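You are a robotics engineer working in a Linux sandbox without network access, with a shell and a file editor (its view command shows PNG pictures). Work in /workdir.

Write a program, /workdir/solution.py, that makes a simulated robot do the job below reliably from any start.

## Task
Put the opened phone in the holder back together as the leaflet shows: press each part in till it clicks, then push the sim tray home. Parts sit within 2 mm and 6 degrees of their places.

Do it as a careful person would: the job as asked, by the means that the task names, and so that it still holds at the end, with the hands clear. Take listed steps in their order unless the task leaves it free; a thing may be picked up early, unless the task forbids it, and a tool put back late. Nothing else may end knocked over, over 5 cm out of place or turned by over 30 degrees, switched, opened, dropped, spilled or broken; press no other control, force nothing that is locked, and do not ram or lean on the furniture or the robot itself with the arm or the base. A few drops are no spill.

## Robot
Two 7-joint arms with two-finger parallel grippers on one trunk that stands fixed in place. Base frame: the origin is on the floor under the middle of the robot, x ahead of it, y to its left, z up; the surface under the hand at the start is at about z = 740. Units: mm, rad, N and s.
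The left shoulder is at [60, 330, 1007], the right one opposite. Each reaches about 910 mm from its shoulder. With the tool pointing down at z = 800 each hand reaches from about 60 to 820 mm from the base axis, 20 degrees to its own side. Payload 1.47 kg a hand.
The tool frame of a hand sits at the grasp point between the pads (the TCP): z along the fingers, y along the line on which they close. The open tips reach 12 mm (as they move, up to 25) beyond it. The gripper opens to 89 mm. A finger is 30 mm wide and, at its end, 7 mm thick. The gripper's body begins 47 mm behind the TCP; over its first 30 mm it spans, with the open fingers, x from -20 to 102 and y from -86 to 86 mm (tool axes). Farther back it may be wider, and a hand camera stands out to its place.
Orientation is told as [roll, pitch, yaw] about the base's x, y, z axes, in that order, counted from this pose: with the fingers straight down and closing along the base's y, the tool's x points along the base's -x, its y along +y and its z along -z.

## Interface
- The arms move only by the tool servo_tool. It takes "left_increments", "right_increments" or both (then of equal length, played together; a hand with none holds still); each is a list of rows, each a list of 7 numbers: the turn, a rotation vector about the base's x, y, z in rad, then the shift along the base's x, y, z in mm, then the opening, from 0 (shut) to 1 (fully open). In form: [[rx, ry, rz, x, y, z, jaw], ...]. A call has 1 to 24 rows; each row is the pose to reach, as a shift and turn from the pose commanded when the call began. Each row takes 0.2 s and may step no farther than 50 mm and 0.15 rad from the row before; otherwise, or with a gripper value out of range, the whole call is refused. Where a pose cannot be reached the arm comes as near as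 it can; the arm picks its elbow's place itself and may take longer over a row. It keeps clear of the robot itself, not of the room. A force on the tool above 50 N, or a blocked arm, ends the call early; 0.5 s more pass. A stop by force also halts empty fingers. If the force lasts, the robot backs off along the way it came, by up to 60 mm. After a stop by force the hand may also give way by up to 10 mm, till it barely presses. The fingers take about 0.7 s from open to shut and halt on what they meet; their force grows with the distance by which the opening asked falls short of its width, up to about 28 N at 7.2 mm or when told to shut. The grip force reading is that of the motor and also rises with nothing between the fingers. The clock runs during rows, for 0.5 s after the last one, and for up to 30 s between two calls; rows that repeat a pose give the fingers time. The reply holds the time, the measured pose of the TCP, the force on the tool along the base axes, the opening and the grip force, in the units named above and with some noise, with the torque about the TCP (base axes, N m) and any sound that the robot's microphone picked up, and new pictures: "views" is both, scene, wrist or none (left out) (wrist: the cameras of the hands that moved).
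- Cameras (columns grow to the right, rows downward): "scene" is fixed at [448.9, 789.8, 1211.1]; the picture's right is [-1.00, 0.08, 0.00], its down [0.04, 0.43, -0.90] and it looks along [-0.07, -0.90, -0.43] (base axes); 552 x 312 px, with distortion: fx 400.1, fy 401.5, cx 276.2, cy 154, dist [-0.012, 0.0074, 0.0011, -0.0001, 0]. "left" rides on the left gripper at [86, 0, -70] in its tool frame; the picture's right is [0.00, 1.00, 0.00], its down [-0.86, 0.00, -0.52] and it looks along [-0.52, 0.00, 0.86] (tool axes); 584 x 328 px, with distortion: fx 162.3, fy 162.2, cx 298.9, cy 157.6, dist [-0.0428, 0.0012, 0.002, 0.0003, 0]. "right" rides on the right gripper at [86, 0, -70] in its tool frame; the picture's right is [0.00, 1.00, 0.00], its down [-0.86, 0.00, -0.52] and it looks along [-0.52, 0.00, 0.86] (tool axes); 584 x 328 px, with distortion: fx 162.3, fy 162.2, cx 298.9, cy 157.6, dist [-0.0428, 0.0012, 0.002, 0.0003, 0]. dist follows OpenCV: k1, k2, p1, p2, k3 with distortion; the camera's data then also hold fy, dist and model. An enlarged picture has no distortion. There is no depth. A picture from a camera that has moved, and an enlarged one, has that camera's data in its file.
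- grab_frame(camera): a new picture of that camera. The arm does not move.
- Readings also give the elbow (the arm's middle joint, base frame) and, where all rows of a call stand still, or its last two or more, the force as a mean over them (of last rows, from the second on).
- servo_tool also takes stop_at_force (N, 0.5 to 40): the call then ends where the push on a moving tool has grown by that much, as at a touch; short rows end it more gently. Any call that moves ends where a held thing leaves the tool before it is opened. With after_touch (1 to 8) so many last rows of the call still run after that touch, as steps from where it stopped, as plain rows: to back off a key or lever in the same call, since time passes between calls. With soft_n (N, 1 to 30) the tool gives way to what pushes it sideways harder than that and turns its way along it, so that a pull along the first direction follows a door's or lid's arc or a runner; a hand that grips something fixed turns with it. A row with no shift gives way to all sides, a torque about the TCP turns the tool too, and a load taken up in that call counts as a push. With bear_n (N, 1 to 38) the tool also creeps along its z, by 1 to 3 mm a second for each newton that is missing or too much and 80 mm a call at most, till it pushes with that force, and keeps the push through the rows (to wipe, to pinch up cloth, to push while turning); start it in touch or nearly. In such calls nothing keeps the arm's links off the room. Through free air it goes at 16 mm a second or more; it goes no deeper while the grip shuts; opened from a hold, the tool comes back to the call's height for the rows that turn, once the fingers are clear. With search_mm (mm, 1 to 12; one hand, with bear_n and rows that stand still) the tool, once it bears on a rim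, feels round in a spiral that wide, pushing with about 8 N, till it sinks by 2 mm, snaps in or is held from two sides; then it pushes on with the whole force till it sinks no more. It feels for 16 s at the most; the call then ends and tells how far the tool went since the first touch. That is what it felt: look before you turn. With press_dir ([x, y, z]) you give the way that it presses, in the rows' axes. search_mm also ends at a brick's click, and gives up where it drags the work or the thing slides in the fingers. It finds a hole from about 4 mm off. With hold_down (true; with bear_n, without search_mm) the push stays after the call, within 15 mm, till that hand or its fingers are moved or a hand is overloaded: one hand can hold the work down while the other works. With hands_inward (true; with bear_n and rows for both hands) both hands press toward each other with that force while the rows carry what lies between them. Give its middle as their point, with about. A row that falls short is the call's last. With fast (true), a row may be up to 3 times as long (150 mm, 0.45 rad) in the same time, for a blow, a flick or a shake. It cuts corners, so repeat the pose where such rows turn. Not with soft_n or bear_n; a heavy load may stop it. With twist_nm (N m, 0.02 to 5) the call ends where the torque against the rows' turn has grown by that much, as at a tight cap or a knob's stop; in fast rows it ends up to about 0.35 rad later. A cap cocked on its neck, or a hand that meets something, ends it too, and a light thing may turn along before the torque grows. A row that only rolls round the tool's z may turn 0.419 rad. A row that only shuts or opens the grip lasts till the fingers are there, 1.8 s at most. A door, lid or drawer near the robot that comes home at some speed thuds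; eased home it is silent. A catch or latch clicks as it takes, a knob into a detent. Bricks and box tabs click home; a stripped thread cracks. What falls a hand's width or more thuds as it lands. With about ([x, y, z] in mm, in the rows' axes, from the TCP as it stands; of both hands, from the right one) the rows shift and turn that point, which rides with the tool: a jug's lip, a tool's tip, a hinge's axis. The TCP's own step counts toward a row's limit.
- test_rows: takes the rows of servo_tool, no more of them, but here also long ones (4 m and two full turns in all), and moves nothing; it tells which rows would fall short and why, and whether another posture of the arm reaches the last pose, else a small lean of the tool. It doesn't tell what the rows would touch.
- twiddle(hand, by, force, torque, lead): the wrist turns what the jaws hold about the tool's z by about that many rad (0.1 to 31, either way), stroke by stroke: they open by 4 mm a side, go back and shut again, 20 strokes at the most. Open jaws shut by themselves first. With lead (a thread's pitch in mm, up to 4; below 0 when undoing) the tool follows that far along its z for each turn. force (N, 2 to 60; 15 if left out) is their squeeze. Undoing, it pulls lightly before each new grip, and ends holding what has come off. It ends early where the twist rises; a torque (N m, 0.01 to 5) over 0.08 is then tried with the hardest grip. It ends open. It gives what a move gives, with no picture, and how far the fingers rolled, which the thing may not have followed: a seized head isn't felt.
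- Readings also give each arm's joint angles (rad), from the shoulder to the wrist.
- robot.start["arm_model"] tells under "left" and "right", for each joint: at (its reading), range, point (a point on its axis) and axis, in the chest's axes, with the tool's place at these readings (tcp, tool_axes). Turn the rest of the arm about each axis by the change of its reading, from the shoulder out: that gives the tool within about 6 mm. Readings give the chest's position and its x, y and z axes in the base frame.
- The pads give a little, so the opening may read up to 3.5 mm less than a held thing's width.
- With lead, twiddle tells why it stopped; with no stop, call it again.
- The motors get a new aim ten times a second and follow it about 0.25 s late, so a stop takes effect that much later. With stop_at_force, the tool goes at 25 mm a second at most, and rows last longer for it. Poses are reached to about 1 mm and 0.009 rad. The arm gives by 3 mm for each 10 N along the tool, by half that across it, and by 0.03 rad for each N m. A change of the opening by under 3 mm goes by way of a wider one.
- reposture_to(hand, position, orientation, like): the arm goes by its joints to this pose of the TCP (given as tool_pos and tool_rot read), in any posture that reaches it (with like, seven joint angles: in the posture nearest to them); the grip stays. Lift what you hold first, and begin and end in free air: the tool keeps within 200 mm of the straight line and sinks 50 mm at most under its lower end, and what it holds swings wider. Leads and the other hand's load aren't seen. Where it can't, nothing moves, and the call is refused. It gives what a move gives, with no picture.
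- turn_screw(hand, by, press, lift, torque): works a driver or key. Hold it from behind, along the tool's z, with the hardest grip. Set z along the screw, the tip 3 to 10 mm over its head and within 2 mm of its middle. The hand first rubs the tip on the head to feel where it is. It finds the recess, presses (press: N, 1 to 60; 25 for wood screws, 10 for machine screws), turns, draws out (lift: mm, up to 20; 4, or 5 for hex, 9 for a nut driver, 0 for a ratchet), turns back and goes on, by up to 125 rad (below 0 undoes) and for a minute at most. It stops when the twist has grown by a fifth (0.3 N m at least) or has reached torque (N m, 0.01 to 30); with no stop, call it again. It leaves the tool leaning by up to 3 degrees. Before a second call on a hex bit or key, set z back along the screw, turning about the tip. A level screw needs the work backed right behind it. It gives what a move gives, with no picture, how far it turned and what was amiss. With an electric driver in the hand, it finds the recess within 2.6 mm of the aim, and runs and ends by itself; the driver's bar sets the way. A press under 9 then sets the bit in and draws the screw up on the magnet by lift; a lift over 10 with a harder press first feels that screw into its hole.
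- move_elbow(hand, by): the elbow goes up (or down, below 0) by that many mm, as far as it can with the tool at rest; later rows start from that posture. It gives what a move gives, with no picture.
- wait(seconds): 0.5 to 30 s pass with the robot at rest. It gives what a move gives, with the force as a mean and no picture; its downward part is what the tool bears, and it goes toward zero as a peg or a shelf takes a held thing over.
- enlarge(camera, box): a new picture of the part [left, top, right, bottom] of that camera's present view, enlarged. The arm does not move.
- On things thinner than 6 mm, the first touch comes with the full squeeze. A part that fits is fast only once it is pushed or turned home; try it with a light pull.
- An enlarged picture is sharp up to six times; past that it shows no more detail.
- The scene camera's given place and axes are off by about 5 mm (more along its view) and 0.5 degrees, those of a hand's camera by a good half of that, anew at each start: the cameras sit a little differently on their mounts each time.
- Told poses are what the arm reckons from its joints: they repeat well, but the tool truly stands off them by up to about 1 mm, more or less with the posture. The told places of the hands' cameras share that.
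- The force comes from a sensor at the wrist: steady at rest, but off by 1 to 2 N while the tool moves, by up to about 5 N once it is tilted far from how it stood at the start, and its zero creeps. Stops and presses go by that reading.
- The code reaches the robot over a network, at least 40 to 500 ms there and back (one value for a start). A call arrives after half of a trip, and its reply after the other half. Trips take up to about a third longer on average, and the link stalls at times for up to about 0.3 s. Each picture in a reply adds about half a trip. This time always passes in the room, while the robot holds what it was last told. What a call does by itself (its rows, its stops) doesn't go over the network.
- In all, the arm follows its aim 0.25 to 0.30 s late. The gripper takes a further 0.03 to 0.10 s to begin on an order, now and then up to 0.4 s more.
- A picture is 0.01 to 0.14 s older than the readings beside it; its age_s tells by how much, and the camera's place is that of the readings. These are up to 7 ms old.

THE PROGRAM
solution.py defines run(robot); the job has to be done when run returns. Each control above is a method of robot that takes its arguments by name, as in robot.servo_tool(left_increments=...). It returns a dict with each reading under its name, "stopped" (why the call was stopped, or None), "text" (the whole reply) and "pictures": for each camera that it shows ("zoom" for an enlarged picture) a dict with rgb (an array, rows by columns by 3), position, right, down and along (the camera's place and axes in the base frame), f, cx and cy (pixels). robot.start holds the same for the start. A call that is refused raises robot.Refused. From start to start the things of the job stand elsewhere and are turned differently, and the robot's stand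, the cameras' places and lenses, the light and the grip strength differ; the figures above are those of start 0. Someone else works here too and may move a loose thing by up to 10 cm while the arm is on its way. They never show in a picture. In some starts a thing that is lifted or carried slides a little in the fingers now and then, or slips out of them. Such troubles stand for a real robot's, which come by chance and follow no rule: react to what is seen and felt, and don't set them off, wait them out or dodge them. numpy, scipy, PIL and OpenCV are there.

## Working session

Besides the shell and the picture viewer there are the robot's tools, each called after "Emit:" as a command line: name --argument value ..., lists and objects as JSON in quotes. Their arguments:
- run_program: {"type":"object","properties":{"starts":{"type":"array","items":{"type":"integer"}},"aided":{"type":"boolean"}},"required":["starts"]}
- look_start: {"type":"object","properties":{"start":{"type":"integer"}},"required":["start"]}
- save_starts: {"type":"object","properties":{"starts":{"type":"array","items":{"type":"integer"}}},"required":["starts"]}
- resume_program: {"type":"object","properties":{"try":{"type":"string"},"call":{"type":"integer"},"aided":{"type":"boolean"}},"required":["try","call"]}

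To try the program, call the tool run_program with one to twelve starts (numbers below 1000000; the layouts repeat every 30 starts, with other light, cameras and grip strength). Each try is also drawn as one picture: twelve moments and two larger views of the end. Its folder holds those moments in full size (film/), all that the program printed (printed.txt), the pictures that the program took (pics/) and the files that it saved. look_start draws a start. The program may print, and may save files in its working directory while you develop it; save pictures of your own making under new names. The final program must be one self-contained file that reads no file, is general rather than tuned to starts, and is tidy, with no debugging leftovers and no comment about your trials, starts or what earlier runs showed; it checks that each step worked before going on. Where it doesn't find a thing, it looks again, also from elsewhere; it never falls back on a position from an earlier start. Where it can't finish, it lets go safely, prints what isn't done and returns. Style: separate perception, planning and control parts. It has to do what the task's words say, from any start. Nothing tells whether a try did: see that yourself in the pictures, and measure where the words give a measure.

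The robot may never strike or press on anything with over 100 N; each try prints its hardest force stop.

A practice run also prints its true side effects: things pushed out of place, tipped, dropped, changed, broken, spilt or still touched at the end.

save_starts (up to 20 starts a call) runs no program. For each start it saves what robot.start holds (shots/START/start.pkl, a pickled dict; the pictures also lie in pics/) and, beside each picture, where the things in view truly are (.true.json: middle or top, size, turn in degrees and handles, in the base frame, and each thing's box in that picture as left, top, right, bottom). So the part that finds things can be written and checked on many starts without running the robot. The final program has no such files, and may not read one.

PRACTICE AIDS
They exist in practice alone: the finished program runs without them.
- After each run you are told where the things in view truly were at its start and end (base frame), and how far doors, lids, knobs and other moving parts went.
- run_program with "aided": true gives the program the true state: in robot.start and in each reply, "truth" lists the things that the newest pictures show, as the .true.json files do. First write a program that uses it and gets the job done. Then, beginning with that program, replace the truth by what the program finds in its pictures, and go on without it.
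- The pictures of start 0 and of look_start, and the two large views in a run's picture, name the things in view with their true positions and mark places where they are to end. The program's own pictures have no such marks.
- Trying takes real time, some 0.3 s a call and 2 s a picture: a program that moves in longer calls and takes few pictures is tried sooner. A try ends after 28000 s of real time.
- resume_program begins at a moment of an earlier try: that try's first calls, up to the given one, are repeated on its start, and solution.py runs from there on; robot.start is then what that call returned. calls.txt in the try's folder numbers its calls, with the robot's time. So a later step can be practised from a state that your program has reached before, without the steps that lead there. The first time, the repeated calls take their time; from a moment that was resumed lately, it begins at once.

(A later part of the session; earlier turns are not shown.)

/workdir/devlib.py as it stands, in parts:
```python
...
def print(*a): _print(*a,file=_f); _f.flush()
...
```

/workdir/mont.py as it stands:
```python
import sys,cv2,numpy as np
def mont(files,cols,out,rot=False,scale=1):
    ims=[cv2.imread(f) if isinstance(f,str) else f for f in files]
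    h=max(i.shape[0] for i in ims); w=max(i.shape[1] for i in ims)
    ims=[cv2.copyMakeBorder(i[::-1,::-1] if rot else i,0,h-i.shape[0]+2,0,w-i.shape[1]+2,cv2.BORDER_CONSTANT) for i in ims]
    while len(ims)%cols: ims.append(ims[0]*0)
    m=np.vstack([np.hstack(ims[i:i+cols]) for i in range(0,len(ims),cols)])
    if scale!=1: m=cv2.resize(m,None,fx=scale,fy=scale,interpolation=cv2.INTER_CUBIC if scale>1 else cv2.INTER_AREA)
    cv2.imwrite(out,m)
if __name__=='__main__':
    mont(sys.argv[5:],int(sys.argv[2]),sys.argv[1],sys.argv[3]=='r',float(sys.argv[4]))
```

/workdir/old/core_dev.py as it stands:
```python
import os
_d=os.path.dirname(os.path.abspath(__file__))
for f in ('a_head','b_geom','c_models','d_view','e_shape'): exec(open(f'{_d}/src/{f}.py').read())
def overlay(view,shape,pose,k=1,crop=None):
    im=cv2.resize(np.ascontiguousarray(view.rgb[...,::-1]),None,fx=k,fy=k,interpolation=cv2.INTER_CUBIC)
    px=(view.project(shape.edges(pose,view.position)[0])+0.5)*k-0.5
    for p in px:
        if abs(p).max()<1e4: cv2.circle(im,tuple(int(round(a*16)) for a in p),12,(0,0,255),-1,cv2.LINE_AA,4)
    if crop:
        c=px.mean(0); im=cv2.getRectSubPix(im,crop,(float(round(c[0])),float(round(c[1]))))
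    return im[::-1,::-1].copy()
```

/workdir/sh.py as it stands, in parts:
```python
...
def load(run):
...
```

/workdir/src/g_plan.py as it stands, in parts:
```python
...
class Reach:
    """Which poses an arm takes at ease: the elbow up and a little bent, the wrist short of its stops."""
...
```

```bash
cd /workdir; echo -----; cat devlib.py tail_full.py tail_x.py ed.py st.py part.sh sh.py t8.py t6.py
```

```text
-----
import pickle
np.set_printoptions(precision=2,suppress=True,linewidth=170)
LOG=[]
def note(*w):
    out=[]; view=[x for x in w if isinstance(x,View)]; m=[x for x in w if isinstance(x,Match)]; fr=[x for x in w if isinstance(x,Frame)]
    for x in w:
        if isinstance(x,Match):
            d=fr[0].step_to(x.pose)*[1,1,1,57.3,57.3,57.3] if fr else np.r_[x.pose.origin,np.degrees(x.pose.yaw)]
            out.append('%s s%.2f c%.2f'%(np.round(d,1),x.score,x.colour))
        elif isinstance(x,Frame):
            if not m: out.append(str(np.r_[x.origin,np.degrees(x.yaw)]))
        elif isinstance(x,(View,dict)): pass
        elif isinstance(x,(float,np.floating)): out.append('%.2f'%x)
        else: out.append(str(x))
    if view:
        v=view[0]; fz=lambda f:(f.origin,f.axes)
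        LOG.append(dict(tag=w[0],name=w[1],img=np.clip(v.image,0,255).astype(np.uint8),camera=fz(v.camera),focal=v.focal,centre=v.centre,dist=v.dist,pose=fz(m[0].pose) if m else None,guess=fz(fr[0]) if fr else None))
        LOG[-1].update(*[x for x in w if isinstance(x,dict)])
        with open('log.pkl','ab') as f: pickle.dump(LOG[-1],f)
        out.append('#%d'%(len(LOG)-1))
    print(*out)
class Resumed:
    """dev only: gives a resumed robot the start's arm model and pictures"""
    def __init__(s,robot,n):
        s.r=robot; s.start=pickle.load(open(f'/workdir/shots/{n}/start.pkl','rb'))
    def __getattr__(s,k): return getattr(s.r,k)
def resumed_hand(robot,n,side,mount=None,phone=None):
    h=Hand(Resumed(robot,n),side,[]); a=h.arm; a.reply=robot.start; a.aim=a.pose; a.opening=a.gap
    if mount is not None: a.mount=np.array(mount,float)
    h.phone=phone
    return h
RES=[]; _print=print; _f=open('notes.txt','w')
def print(*a): _print(*a,file=_f); _f.flush()
def summary(): _print('FAILED',[r for r in RES if 'True' not in r])
TRUE={'main board':'green main board','large camera':'large silver camera','small camera':'small gold camera','earpiece':'black earpiece','vibration motor':'motor','charging board':'blue charging board','loudspeaker':'grey loudspeaker','battery':'silver phone battery','ribbon':'orange ribbon link','shield':'black board shield','cover':'teal back cover','sim tray':'loaded sim tray'}
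def truth_of(h,part):
    r=h.arm.robot.grab_frame(camera=h.arm.side)
    return [{k:t[k] for k in ('centre','yaw','tilt','foot_top_z','size')} for t in r.get('truth',[]) if TRUE[part.name] in t['name']]
def record(h,part,where):
    for yaw,up in ((0,110),(QUARTER*h.arm.reach.outward,110)):
        h.go(h.arm.reach.lean_to((0,0,-up),h.arm.reach.facing([*where[:2],h.table],yaw)),OPEN)
        t=truth_of(h,part)
        note('dropped',part.name,h.arm.look(at(*where[:2],h.table+5),75),dict(truth=t,where=where,phone=(h.phone.origin,h.phone.axes),mat=(h.mat.origin,h.mat.axes),n=len(h.fitted)))
        if t: note('dropped',part.name,h.arm.look(at(*t[0]['centre']),SHAPES[part.name].radius+12),dict(truth=t))
    note('* TRUTH',part.name,t,'stop',where,'rest',(h.mat*part.rest).origin,'seat',(h.phone*part.seat).origin)
import re
def revive(robot,run,n,side):
    """dev: a Hand with the measurements noted in an earlier run"""
    L=open(f'/workdir/runs/{run}/notes.txt').read().splitlines(); num=lambda s:[[float(x) for x in g.split()] for g in re.findall(r'\[([^\]]*)\]',s)]
    p,m=num([l for l in L if l.startswith('phone')][side=='right'])[:2]
    h=Hand(Resumed(robot,n),side,[]); a=h.arm; a.take(robot.start); a.aim=a.pose; a.opening=a.gap
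    a.mount=np.array(m)/[1,1,1,1e3,1e3,1e3]; h.phone=at(*p[:3],np.radians(p[3]))
    q=[num(l)[0] for l in L if l.startswith(f'survey {side} mat')]
    if q: h.mat=at(*q[-1][:3],wrap(np.radians(q[-1][3]),QUARTER))
    return h
def run(robot):
    fitted=[]; H={s:Hand(robot,s,fitted) for s in ('left','right')}
    for h in H.values(): h.arm.unwind(h.rest)
    H['left'].measure_phone(); H['left'].park(); H['right'].measure_phone(); cur='right'
    for p in PARTS:
        if p.side!=cur: H[cur].park(); cur=p.side
        h=H[cur]; print('=====',p.name,h.arm.reply['clock'])
        try: ok=h.fit_tray() if p is TRAY else h.fit_part(p)
        except Trouble as t:
            ok=False; print('TROUBLE',t); record(h,p,h.arm.pose.place([0,0,-24]))
        RES.append(p.name+':'+str(ok)); fitted.append(p)
        if not ok: break
    else:
        for h in (H['right'],H['left']):
            H['right'].park()
            for f,r in ((h.mat,135),(h.phone*at(z=-20),125)):
                for yaw in (0,QUARTER*h.arm.reach.outward):
                    if robot.start['pictures']['left']['rgb'][5,5,0]%3: continue
                    h.go(h.arm.reach.lean_to((0,0,-170),h.arm.reach.facing(f.origin,yaw)),OPEN)
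                    note('scene','-',h.arm.look(f,r),f)
    h.park(); summary()
def run(robot):
    R,L=(revive(robot,'030_start5',5,s) for s in ('right','left')); a=R.arm
    note('heard at resume',[l for l in robot.start['text'].splitlines() if 'heard' in l])
    a.move(a.aim.shifted([0,-20,0]),pace=8); a.move(a.aim.raised(50))
    note('cover press',R.press(COVER,a.clicks))
    for u,z in ((30,5.5),(30,5.5),(10,2.0),(47.5,0)):
        ready=R.phone*at(u,-SIDE-8,z,-QUARTER,0.3 if z<5 else 0)*at(*-CORNER)
        R.go(ready,0); pops=a.pops
        for f in (2,3,4.5,6,8,11,15):
            a.feel([0,14,0],f); note('side',u,z,f,R.phone.read(a.pose.place(CORNER)),a.read('wrist_force'),a.pops-pops) if a.pops>pops or f in (2,15) else 0
            if a.pops>pops: break
        a.move(ready,pace=5); a.move(a.aim.raised(30))
        if a.pops>pops: note('cover press',R.press(COVER,a.clicks))
    for h in (R,L):
        for f,r in ((h.mat,105),(h.phone*at(z=-20),95)):
            for yaw in (0,QUARTER*h.arm.reach.outward):
                h.go(h.arm.reach.lean_to((0,0,-170),h.arm.reach.facing(f.origin,yaw)),OPEN)
                for du in (-45,45):
                    note('scene',h.arm.side,h.arm.look(f*at(*(turn(yaw)[:2,0]*du)),r*0.75),dict(frame=(f.origin,f.axes)))
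        h.park()
def sub(f,a,b,n=1):
    f=f if '/' in f or '.' in f else [x for x in __import__('glob').glob('src/*.py') if x[4]==f][0]
    s=open(f).read(); assert a in s,(f,a); open(f,'w').write(s.replace(a,b,n))
import sys,glob,re,os
# compact per-run digest of notes: st.py RUNPREFIX [max lines per run]
for d in sorted(glob.glob(f'runs/{sys.argv[1]}*')):
    print('##',d[5:]); part=''; n=0
    for l in open(d+'/notes.txt'):
        l=l.strip()
        if l.startswith('====='): part=l[6:].rsplit(' ',1)[0]; continue
        m=re.search(r'\[([^\]]*)\] s([\d.]+) c([\d.]+)',l); show=False
        if m:
            v=[float(x) for x in m[1].split()]; s,c=float(m[2]),float(m[3])
            show=(s<.55 or c<.5 and not l.startswith('in hand')) and not (l.startswith('approach') and s>.5)
            if l.startswith('in phone'): show|=max(abs(v[0]),abs(v[1]))>1.3 or abs(v[5])>2.5 and 'motor' not in l or max(abs(v[3]),abs(v[4]))>5
            if l.startswith('in hand'): show|=max(map(abs,v[:3]))>2 or abs(v[5])>4
            if l.startswith('approach'):
                show|=max(map(abs,v[:3]))>1.8
                j=re.findall(r'\[([^\]]*)\]',l)[1].split(); show|=float(j[1])<0.1 or abs(float(j[0]))>2
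            if l.startswith(('inspect','before')): show|=max(map(abs,v[:2]))>4
        if l.startswith(('TROUBLE','RETRY','*')) or l.startswith('!') and l!='! heard: snap' or l.startswith('press') and not l.startswith(('press 3','press 5')): show=True
        if l.startswith('pushed'): show=abs(float(l.split()[1]))>.6
        if show:
            n+=1
            if n<=int((sys.argv+[8])[2]): print('  ',part[:9],'|',re.sub(r' +',' ',l).replace('; the commanded pose is now the measured one','')[:230 if l[0]=='*' else 120])
awk -v p="===== $2" 'index($0,p)==1{on=1;print;next} /^=====/{on=0} on' runs/$1/notes.txt | grep -v "${3:-^inspect\|^felt\|^before}" | sed 's/  */ /g; s/; the commanded pose is now the measured one//' | cut -c1-${4:-110}
# usage: sh.py run cols scale [filters or #index]
from core_dev import *
def load(run):
    d=sorted(glob.glob(f'runs/{run}') or glob.glob(f'runs/{run}*'))[-1] if run!='-' else sorted(glob.glob('runs/*'))[-1]; L=[]
    with open(d+'/log.pkl','rb') as f:
        while 1:
            try: L.append(pickle.load(f))
            except EOFError: break
    for e in L:
        o,a=e['camera']; e['view']=View(dict(rgb=e['img'],position=o,right=a[:,0],down=a[:,1],along=a[:,2],f=e['focal'][0],fy=e['focal'][1],cx=e['centre'][0],cy=e['centre'][1],dist=e['dist']))
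        for k in ('pose','guess'): e[k]=e[k] and Frame(*e[k])
    return L
def shape_of(e): return phone_with(PARTS[:e['n']]).only(lambda p:(abs(p[:,None]-e['shown']).sum(2)<1e-6).any(1)) if 'shown' in e else SHAPES.get(e['name'])
if __name__=='__main__':
    ims=[]
    for i,e in enumerate(load(sys.argv[1])):
        t=f"{e['tag']} {e['name']}"
        if len(sys.argv)>4 and not any(a in t or a==str(i) for a in sys.argv[4:]): continue
        ims.append(overlay(e['view'],shape_of(e),e['pose'],text=f'{i} {t}'))
    mont(ims,int(sys.argv[2]),'pics/a.png',scale=float(sys.argv[3]))
from sh import *
import time
ims=[]
for r in ('030_start2','030_start20'):
    L=[e for e in load(r) if e['tag']=='dropped']
    for w,z in ((L[0],L[1]),(L[2],L[3])):
        sh=SHAPES[w['name']]; T=np.array(w['truth'][0]['centre']); v=w['view']
        B=blots(v,sh,at(*w['where'][:2],747),90,8)
        print(r,[int(np.linalg.norm(v.slide(at(*b),T[2]).origin-T)) for b in B])
        for tilts in ((0,),(0.5,0.95,1.45)):
            t=time.time(); m=recognise(z['view'],sh,T+[2,-3,-3],tilts); print('  ',tilts,m.pose.place([0,0,sh.body.top/2])-T,'tilt %.0f s%.2f c%.2f'%(np.degrees(m.pose.tilt),m.score,m.colour),'%.1fs'%(time.time()-t))
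        t=time.time(); u=recognise(z['view'],sh.underside(),T+[2,-3,-3],(0,.5,.95,1.45)); print('   under tilt %.0f s%.2f c%.2f'%(np.degrees(u.pose.tilt),u.score,u.colour))
    m=fit([L[1]['view'],L[3]['view']],sh,m.pose,m.pose,LOOSE); print('  joint',m.pose.place([0,0,sh.body.top/2])-T,'tilt %.0f s%.2f c%.2f'%(np.degrees(m.pose.tilt),m.score,m.colour))
from core_dev import *
import json
def truth(n):
    T={}
    for f in glob.glob(f'shots/{n}/pics/*.true.json')+glob.glob(f'shots/{n}/*.true.json'):
        j=json.load(open(f))
        for t in (j if isinstance(j,list) else j.get('things',j.values())): T[t['name']]=t
    return T
def layout(n):
    T=truth(n); f=lambda k,z:at(*T[k]['centre'][:2],z,wrap(np.radians(T[k]['yaw']+90),QUARTER))
    return f('opened teal phone',770.2),{'left':f('blue small parts mat',740),'right':f('blue large parts mat',740)}
if __name__=='__main__':
  for n in range(30):
    st=pickle.load(open(f'shots/{n}/start.pkl','rb')); s=''
    try: ph,M=layout(n)
    except KeyError: continue
    for p in PARTS:
        R=Reach(st,p.side); pose=M[p.side]*p.rest
        try:
            g=plan_grip(R,p,pose,ph*(p.seat if p is not TRAY else MOUTH*at(0,15))); R.lean_to((0,0,-55),R.facing(pose.origin)); R.lean_to(CORNER,R.facing(pose.origin),.35); R.lean_to(CORNER,R.facing((ph*p.seat).origin),.35)
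            s+='%d/%-3d'%(round(g.hand.yaw/QUARTER)%4,round(np.degrees(np.arcsin(-g.hand.axes[2,0]))))+' '
        except Trouble as t: s+='FAIL  '
    print('%2d'%n,ph.origin[:2],'L',M['left'].origin[:2],'%3d'%np.degrees(M['left'].yaw),'R',M['right'].origin[:2],'%3d'%np.degrees(M['right'].yaw),s)
```

```bash
cd /workdir && cat core_dev.py tail_flat.py && ls runs | tail -15 && nproc && python sh.py 030_start2 2 0.9 dropped && python t6.py | head -30
```

```text
import os,glob,pickle,sys
_d=os.path.dirname(os.path.abspath(__file__))
for f in sorted(glob.glob(_d+'/src/[a-z]_*.py')): exec(compile(open(f).read(),f,'exec'))
np.set_printoptions(precision=2,suppress=True,linewidth=170)
MOUNT0={'left':np.array([3.051,-0.077,6.457,-2.145e-3,0.687e-3,-1.403e-3]),'right':np.array([1.776,-0.923,1.54,-1.965e-3,-0.168e-3,3.888e-3])}
PHONE0={'left':at(460.21,-49.77,770.24,0.001),'right':at(460.03,-51.04,770.3,0.0)}
def overlay(view,shape,pose,k=1,crop=None,text=None):
    im=cv2.resize(np.clip(view.image[...,::-1],0,255).astype(np.uint8),None,fx=k,fy=k,interpolation=cv2.INTER_CUBIC)
    if pose is not None:
        px=(view.project(pose.place(shape.edges(pose.read(view.camera.origin))))+0.5)*k-0.5
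        for p in px:
            if abs(p).max()<1e4: cv2.circle(im,tuple(int(round(a*16)) for a in p),12,(0,0,255),-1,cv2.LINE_AA,4)
        if crop:
            c=px.mean(0); im=cv2.getRectSubPix(im,crop,(float(round(c[0])),float(round(c[1]))))
    im=im[::-1,::-1].copy()
    if text: cv2.putText(im,text,(4,16),0,0.55,(0,255,255),2)
    return im
from mont import mont
def flat_try(h,part,spot,width,lean,force,bear,squeeze):
    a=h.arm; d=tip_depth(width)
    hand=spot*at(pitch=lean)*at(-FINGER*(lean>0),0,d)
    a.move(hand.raised(25),pace=25,opening=width+6,rest=3)
    a.move(hand.raised(4),pace=5,stop_at_force=4)
    t=a.feel([0,0,-10],force)
    z0=a.pose.place([FINGER,0,-tip_depth(a.gap)])[2]
    if bear:
        ops=[*np.linspace(a.opening,width-squeeze,13)[1:]]+[width-squeeze]*2; a.opening=width-squeeze
        a.play([a.aim]*14,[max(o,0) for o in ops],bear_n=bear,press_dir=[0,0,-1]); a.aim=a.pose
    else: a.ease_fingers(max(width-squeeze,0))
    g1,f1,z1,w=a.gap,a.read('grip_force'),a.pose.place([FINGER,0,-tip_depth(a.gap)])[2],a.read('wrist_force')
    st=a.move(a.aim.raised(4),a.aim.raised(15),pace=5,rest=3)
    ok=a.holds(width)
    note('FLAT',part.name,'lean',round(np.degrees(lean)),'F',force,'bear',bear,'sq',squeeze,'| z0',z0,'dz',z1-z0,'gap',g1,f1,w,'->',a.gap,a.read('grip_force'),'OK' if ok else 'no')
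    if ok: a.feel([0,0,-20],1.5,2)
    a.ease_fingers(width+6); a.move(a.aim.raised(25),pace=10)
def run(robot):
    H={s:Hand(robot,s,[]) for s in ('left','right')}
    for h in H.values(): h.arm.unwind(h.rest); note('rest',h.arm.read('joint angles'),h.arm.pose)
    for side,names,ys in (('left',('main board','charging board','ribbon'),(400,330,260)),('right',('shield','sim tray'),(-400,-330))):
        h=H[side]; a=h.arm; h.measure_phone()
        for name,y in zip(names,ys):
            part=[p for p in PARTS if p.name==name][0]
            pose=h.find(part); grip=plan_grip(a.reach,part,pose,pose); held=h.pick(part,pose,grip)
            note('joints',a.read('joint angles'))
            hand=at(650,y,h.table+tip_depth(grip.width),np.pi)
            h.go(hand.raised(8)); a.feel([0,0,-14],1.5); z=a.pose.origin[2]-tip_depth(a.gap)
            spot=at(*(a.pose*held).origin[:2],z,np.pi)
            a.ease_fingers(grip.width+6); a.move(a.aim.raised(25),pace=10)
            for lean,force,bear,sq in ((0,2,0,4),(0,2,10,4),(35,2,0,4),(60,2,0,4),(60,5,0,8),(72,2,0,4)):
                flat_try(h,part,spot,grip.width,np.radians(lean),force,bear,sq)
            h.go(spot.raised(70))
        h.park()
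028_start27
028_start6
028_start8
029_start0
030_start12
030_start14
030_start18
030_start2
030_start20
030_start21
030_start23
030_start27
030_start5
030_start8
031_start5
2
 0 [460. -50.] L [431. 200.]  10 R [ 450. -327.]  21 1/0   0/0   0/0   1/0   1/0   1/0   1/0   2/0   0/-30 0/0   0/0   3/0   
 1 [ 610. -100.] L [531. 129.]   3 R [ 574. -326.]  20 0/-12 0/-10 0/-6  0/-16 1/0   1/0   1/0   2/0   0/-30 0/0   0/0   3/0   
 2 [610. -50.] L [546. 168.]   5 R [ 542. -284.]   7 1/4   0/2   0/0   0/-10 1/0   1/0   1/0   2/0   0/-30 2/0   2/0   3/0   
 3 [510. -50.] L [556. 167.] -15 R [ 465. -283.]  13 1/0   1/0   1/0   1/0   1/0   1/0   1/0   2/0   0/-30 2/0   0/0   3/0   
 4 [ 560. -100.] L [624. 109.]   1 R [ 617. -303.]   1 1/0   0/0   0/0   0/-6  1/0   1/0   1/0   2/0   0/-30 2/0   2/0   3/0   
 5 [510. -50.] L [604. 186.] -29 R [ 556. -289.] -21 1/0   0/0   1/0   1/0   1/0   1/0   1/0   0/0   0/-30 0/0   0/0   3/0   
 6 [510. -50.] L [584. 157.]   3 R [ 530. -312.]  31 1/0   0/0   0/0   1/0   1/0   1/0   1/0   0/0   0/-30 0/0   0/0   3/0   
 8 [560. -50.] L [556. 170.] -26 R [ 613. -317.]  -9 1/0   1/0   1/0   1/0   1/0   1/0   1/0   0/0   0/-30 0/0   2/0   3/0   
 9 [ 560. -150.] L [613. 113.]  27 R [ 600. -352.]  15 0/-10 0/-8  0/2   0/-16 1/0   1/0   1/0   2/0   0/-30 0/0   0/0   3/0   
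10 [560. -50.] L [516. 144.]  10 R [ 581. -259.]  -1 1/0   0/0   0/0   1/0   1/0   1/0   1/0   0/0   0/-30 0/0   2/0   3/0   
11 [560. -50.] L [600. 159.] -29 R [ 640. -247.]   3 1/0   1/0   1/0   1/0   1/0   1/0   1/0   2/0   0/-30 2/0   2/0   3/0   
12 [ 660. -100.] L [686. 148.] -22 R [ 686. -330.]   5 2/24  2/22  2/16  2/30  1/0   1/0   1/0   2/0   0/-30 2/0   2/0   3/0   
14 [510.  50.] L [486. 273.]  29 R [ 563. -181.]  13 1/0   0/0   0/0   1/0   1/0   1/0   1/0   2/0   0/-30 0/2   2/0   3/0   
16 [560. -50.] L [522. 192.]  35 R [ 585. -265.]  13 1/0   0/0   0/0   1/0   1/0   1/0   1/0   2/0   0/-30 2/0   0/0   3/0   
17 [510. -50.] L [560. 174.] -27 R [ 525. -298.]  12 1/0   1/0   1/0   1/0   1/0   1/0   1/0   2/0   0/-30 2/0   0/0   3/0   
18 [ 560. -150.] L [626.  54.] -13 R [ 589. -376.]   7 1/12  0/-8  0/2   0/-16 1/0   1/0   1/0   2/0   0/-30 2/0   0/0   3/0   
20 [460. -50.] L [374. 193.]   1 R [ 459. -300.] -25 1/0   0/0   0/0   1/0   1/0   1/0   1/0   0/0   0/-30 0/0   0/0   3/0   
21 [610.  50.] L [627. 277.] -22 R [ 646. -222.]  18 1/0   0/0   1/0   1/0   1/0   1/0   1/0   2/0   0/-30 2/0   0/0   3/0   
22 [ 560. -150.] L [565.  61.] -28 R [ 591. -399.]  -9 1/12  1/8   1/-2  1/18  1/0   1/0   1/0   2/0   0/-30 2/0   2/0   3/0   
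23 [ 610. -150.] L [541.  89.]  10 R [ 596. -404.]  19 0/-22 0/-18 0/-14 0/-28 1/0   1/0   1/0   0/0   0/-30 0/0   0/0   3/0   
24 [560.  50.] L [547. 313.]   6 R [ 539. -150.]  -9 1/0   1/0   0/0   1/0   1/0   1/0   1/0   0/0   0/-30 0/0   0/0   3/0   
25 [460. -50.] L [389. 184.]  -9 R [ 435. -297.] -17 1/0   0/0   0/0   1/0   1/0   1/0   1/0   0/0   0/-30 0/0   0/0   3/0   
26 [ 560. -100.] L [608. 108.] -13 R [ 535. -357.] -21 1/0   1/0   0/0   0/-6  1/0   1/0   1/0   0/0   0/-30 0/0   0/0   3/0   
27 [660.  50.] L [682. 290.] -19 R [ 646. -189.] -23 1/0   0/-4  1/0   1/16  1/0   1/0   1/0   0/0   0/-30 0/-14 0/0   3/8   
28 [ 460. -150.] L [482.  82.]   3 R [ 426. -415.] -25 1/0   0/0   0/0   1/0   1/0   1/0   1/0   0/0   0/-30 0/0   2/0   3/0   
29 [610. -50.] L [561. 191.]  27 R [ 604. -300.]   9 1/4   0/2   0/0   0/-10 1/0   1/0   1/0   2/0   0/-30 2/0   0/2   3/0   
```

View /workdir/pics/a.png

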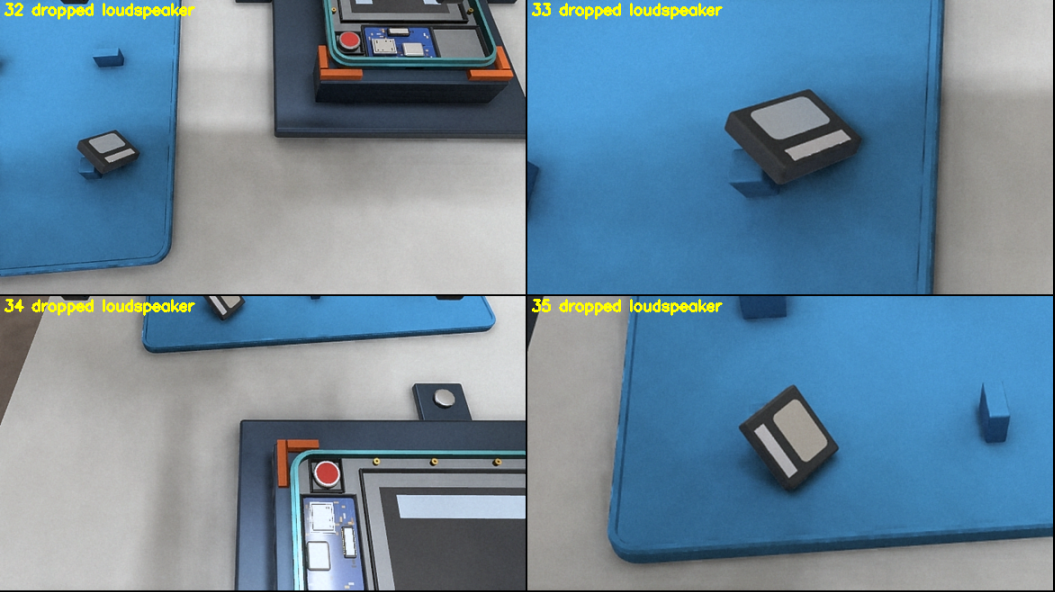

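```bash
cd /workdir && python -c "
from core_dev import *
st=pickle.load(open('shots/0/start.pkl','rb'))
for s in ('left','right'):
    m=st['arm_model'][s]
    for k in m: print(s,k,np.array(m[k]).round(2).tolist())
    R=Reach(st,s); print(R.shoulder,R.length,R.tool,R.offset)
"; grep -h "heard" runs/03*/notes.txt | sort | uniq -c; cat runs/029_start0/notes.txt | grep -a "FLAT\|joints" | cut -c1-150 | head -40
```

```text
left at [1.37, -0.39, -0.97, 2.14, -0.33, 1.25, -2.59]
left range [[-3.05, 3.05], [-2.02, 2.06], [-3.05, 3.05], [-0.05, 3.16], [-3.05, 3.05], [-1.66, 3.11], [-3.05, 3.05]]
left point [[60.0, 330.0, 0.0], [60.0, 330.0, 0.0], [38.5, 438.2, 271.4], [86.3, 419.5, 282.7], [395.8, 258.3, 244.2], [395.8, 258.3, 244.2], [460.5, 218.4, 147.2]]
left axis [[0.0, 0.0, -1.0], [0.98, 0.2, 0.0], [0.07, -0.37, -0.93], [0.41, 0.86, -0.31], [-0.81, 0.5, 0.32], [0.52, 0.85, 0.0], [0.0, -0.0, 1.0]]
      6    ! heard: pop
     51    ! heard: snap
      1 heard at resume ['heard: pop']
joints [-0.02  0.16  0.17  2.41 -0.05  0.57 -1.2 ]
FLAT main board lean 0 F 2 bear 0 sq 4 | z0 740.25 dz 0.82 gap 28.90 0.3 [-0.1 -0.7  3. ] -> 28.90 0.0 no
FLAT main board lean 0 F 2 bear 10 sq 4 | z0 740.34 dz 0.12 gap 30.70 0.4 [-0.3  0.1  1.5] -> 28.90 0.0 no
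FLAT main board lean 35 F 2 bear 0 sq 4 | z0 740.26 dz -0.11 gap 31.40 6.5 [-1.6  0.9  1.4] -> 31.40 6.0 no
FLAT main board lean 60 F 2 bear 0 sq 4 | z0 740.06 dz 0.08 gap 30.30 3.0 [-2.7  2.9  1.3] -> 28.90 0.0 no
FLAT main board lean 60 F 5 bear 0 sq 8 | z0 740.00 dz 0.65 gap 25.50 2.2 [-2.9  3.1  3.7] -> 25.20 0.1 no
FLAT main board lean 72 F 2 bear 0 sq 4 | z0 770.18 dz -0.24 gap 29.20 0.0 [-3.1  3.2  1.4] -> 29.20 0.0 no
joints [ 0.74 -0.18 -0.5   2.79 -0.18  0.51 -0.99]
FLAT charging board lean 0 F 2 bear 0 sq 4 | z0 740.39 dz 0.39 gap 16.30 7.8 [-0.2 -0.3  2.6] -> 16.30 7.6 no
FLAT charging board lean 0 F 2 bear 10 sq 4 | z0 740.29 dz -0.02 gap 18.10 0.1 [-0.5 -0.7  2.1] -> 16.30 6.2 no
FLAT charging board lean 35 F 2 bear 0 sq 4 | z0 740.12 dz -0.17 gap 17.80 9.8 [-1.6  1.3  0.5] -> 17.80 9.6 OK
FLAT charging board lean 60 F 2 bear 0 sq 4 | z0 740.10 dz -0.14 gap 18.10 13.1 [-2.6  2.3  1. ] -> 18.10 13.3 OK
FLAT charging board lean 60 F 5 bear 0 sq 8 | z0 739.91 dz -0.06 gap 18.10 24.1 [-2.7  2.3  1.1] -> 18.10 23.4 OK
FLAT charging board lean 72 F 2 bear 0 sq 4 | z0 769.08 dz 0.03 gap 14.10 0.1 [-2.9  3.   1.3] -> 14.10 0.1 no
joints [ 0.28  0.03 -0.03  2.58  0.    0.53 -1.14]
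FLAT ribbon lean 0 F 2 bear 0 sq 4 | z0 740.06 dz 1.16 gap 7.80 0.0 [-0.4  0.3  3.1] -> 8.10 0.0 no
FLAT ribbon lean 0 F 2 bear 10 sq 4 | z0 740.01 dz 0.19 gap 8.10 0.0 [-1.1  0.1  9.5] -> 8.10 0.0 no
FLAT ribbon lean 35 F 2 bear 0 sq 4 | z0 740.05 dz 0.09 gap 11.50 10.0 [-1.5  1.2  0.7] -> 11.50 10.8 OK
FLAT ribbon lean 60 F 2 bear 0 sq 4 | z0 739.86 dz 0.06 gap 11.80 11.3 [-2.6  2.7  1.3] -> 11.80 11.4 OK
FLAT ribbon lean 60 F 5 bear 0 sq 8 | z0 739.63 dz 0.19 gap 11.80 17.2 [-2.6  2.7  1.3] -> 11.80 16.9 OK
FLAT ribbon lean 72 F 2 bear 0 sq 4 | z0 771.72 dz 0.05 gap 10.00 0.1 [-3.1  3.3  1.6] -> 10.00 0.0 no
joints [-0.99 -0.14  1.19  2.68  0.24  0.52  2.77]
FLAT shield lean 0 F 2 bear 0 sq 4 | z0 740.46 dz 0.74 gap 40.30 0.4 [-0.3  0.1  3.6] -> 40.00 0.1 no
FLAT shield lean 0 F 2 bear 10 sq 4 | z0 740.35 dz 0.01 gap 45.10 0.4 [-1.2  0.2  1.4] -> 40.00 0.0 no
FLAT shield lean 35 F 2 bear 0 sq 4 | z0 740.33 dz 0.09 gap 43.30 9.8 [-0.5 -0.4  2.9] -> 43.30 9.6 OK
FLAT shield lean 60 F 2 bear 0 sq 4 | z0 740.41 dz 0.06 gap 44.00 12.7 [-0.5 -0.1  0.6] -> 44.00 13.7 OK
FLAT shield lean 60 F 5 bear 0 sq 8 | z0 740.17 dz 0.15 gap 44.00 27.6 [-0.9 -0.1  3.2] -> 35.50 0.1 no
FLAT shield lean 72 F 2 bear 0 sq 4 | z0 754.06 dz -0.26 gap 40.00 0.0 [-0.6  0.   0.7] -> 40.00 0.0 no
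joints [-2.34  0.32  2.32  2.86 -0.46  0.55 -1.53]
FLAT sim tray lean 0 F 2 bear 0 sq 4 | z0 740.77 dz 1.07 gap 11.10 1.2 [ 0.9 -0.9  2.5] -> 10.70 0.1 no
FLAT sim tray lean 0 F 2 bear 10 sq 4 | z0 740.67 dz -0.10 gap 15.90 0.1 [-0.8 -0.4  1.6] -> 13.70 0.8 no
FLAT sim tray lean 35 F 2 bear 0 sq 4 | z0 740.66 dz -0.06 gap 14.40 10.0 [-0.4  0.2  0.1] -> 14.40 9.8 OK
FLAT sim tray lean 60 F 2 bear 0 sq 4 | z0 740.02 dz -0.03 gap 14.80 13.0 [-0.3  0.1  0.4] -> 14.80 12.8 OK
FLAT sim tray lean 60 F 5 bear 0 sq 8 | z0 740.04 dz -0.05 gap 14.80 27.8 [-0.2  0.1  0.3] -> 14.80 28.1 OK
FLAT sim tray lean 72 F 2 bear 0 sq 4 | z0 756.67 dz -0.01 gap 10.70 0.2 [-0.5  0.4  0.2] -> 10.70 0.1 noTraceback (most recent call last):
  File "<string>", line 6, in <module>
    for k in m: print(s,k,np.array(m[k]).round(2).tolist())
                          ~~~~~~~~~~~~~~~~~~~~^^^
numpy._core._exceptions._UFuncOutputCastingError: Cannot cast ufunc 'multiply' output from dtype('float64') to dtype('bool') with casting rule 'same_kind'
```

```bash
cd /workdir && grep -ah "^   !" runs/0[23]*/notes.txt | grep -v heard | cut -c1-130 | sed 's/<__main.*//; s/\[.*//' | sort | uniq -c | sort -rn | head; for s in 5 14 8 21 23 12 27 18 2; do grep -a "in hand vibr\|in phone vibr" runs/030_start$s/notes.txt | sed 's/  */ /g' | cut -c1-90; done; grep -a "^survey" runs/030_start23/notes.txt | cut -c1-100
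```

```text
      3    ! stopped in row 10 (left hand): the held thing left the tool; the commanded pose is now the measured one 
      2    ! stopped in row 3 (left hand): the held thing left the tool; the commanded pose is now the measured one 
      1    ! stopped in row 9 (right hand): the held thing left the tool; the commanded pose is now the measured one 
      1    ! stopped in row 8 (left hand): the held thing left the tool; the commanded pose is now the measured one 
      1    ! stopped in row 6 (right hand): the held thing left the tool; the commanded pose is now the measured one 
      1    ! stopped in row 5 (left hand): the arm was blocked (hand on something outside); the commanded pose is now the measured one 
      1    ! stopped in row 4 (right hand): the held thing left the tool; the commanded pose is now the measured one 
      1    ! stopped in row 3 (right hand): the held thing left the tool; the commanded pose is now the measured one 
      1    !  stopped in row 11 (right hand): the held thing left the tool; the commanded pose is now the measured one
      1    !  stopped in row 10 (left hand): the held thing left the tool; the commanded pose is now the measured one
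in hand vibration motor [0.1 0.3 0.3 0. 3.8 0. ] s0.72 c0.63 #23
in phone vibration motor [-2.5 0.4 1. 5. 3. 1. ] s0.80 c0.82 #24
in hand vibration motor [-0.1 0.7 -0.5 0.7 -0. 0. ] s0.79 c0.75 #23
in phone vibration motor [0.5 0.7 1. 0.5 0.1 2. ] s0.95 c0.86 #24
in hand vibration motor [-0.1 0.3 -0.1 0.8 -0.5 0. ] s0.77 c0.74 #23
in phone vibration motor [ 0.1 0.6 1. 0.2 -0.1 -2.9] s0.91 c0.86 #24
in hand vibration motor [-0.2 0.6 0.2 0.7 8.4 0. ] s0.76 c0.81 #23
in phone vibration motor [-3.5 -0.1 1. 0.2 13.8 -1. ] s0.90 c0.85 #24
in hand vibration motor [ 0.1 0.8 0.3 0.4 -13.1 -0. ] s0.74 c0.55 #23
in phone vibration motor [ 3.2 0.3 1. -0.3 -5.1 1.9] s0.92 c0.85 #24
in hand vibration motor [ 0.1 0.3 0.5 1.1 -8. -0. ] s0.76 c0.82 #23
in phone vibration motor [-0.4 0.7 1. 0.3 0. -3.6] s0.90 c0.87 #24
survey phone [ 602.7 -151.7  770.2    0.1] s0.41 c0.93
survey phone [787.4  41.5 770.2   5.3] s0.33 c0.89
survey phone [ 599.8 -151.9  770.2   -1. ] s0.69 c0.90
survey phone [ 608.4 -153.1  770.2   -0. ] s0.46 c0.93
survey phone [792.3  40.9 770.2   1.9] s0.41 c0.89
survey phone [ 608.1 -152.9  770.2   -0.6] s0.64 c0.92
survey left mat [ 542.6   88.3  740.2 -170. ] s0.94 c0.74
```

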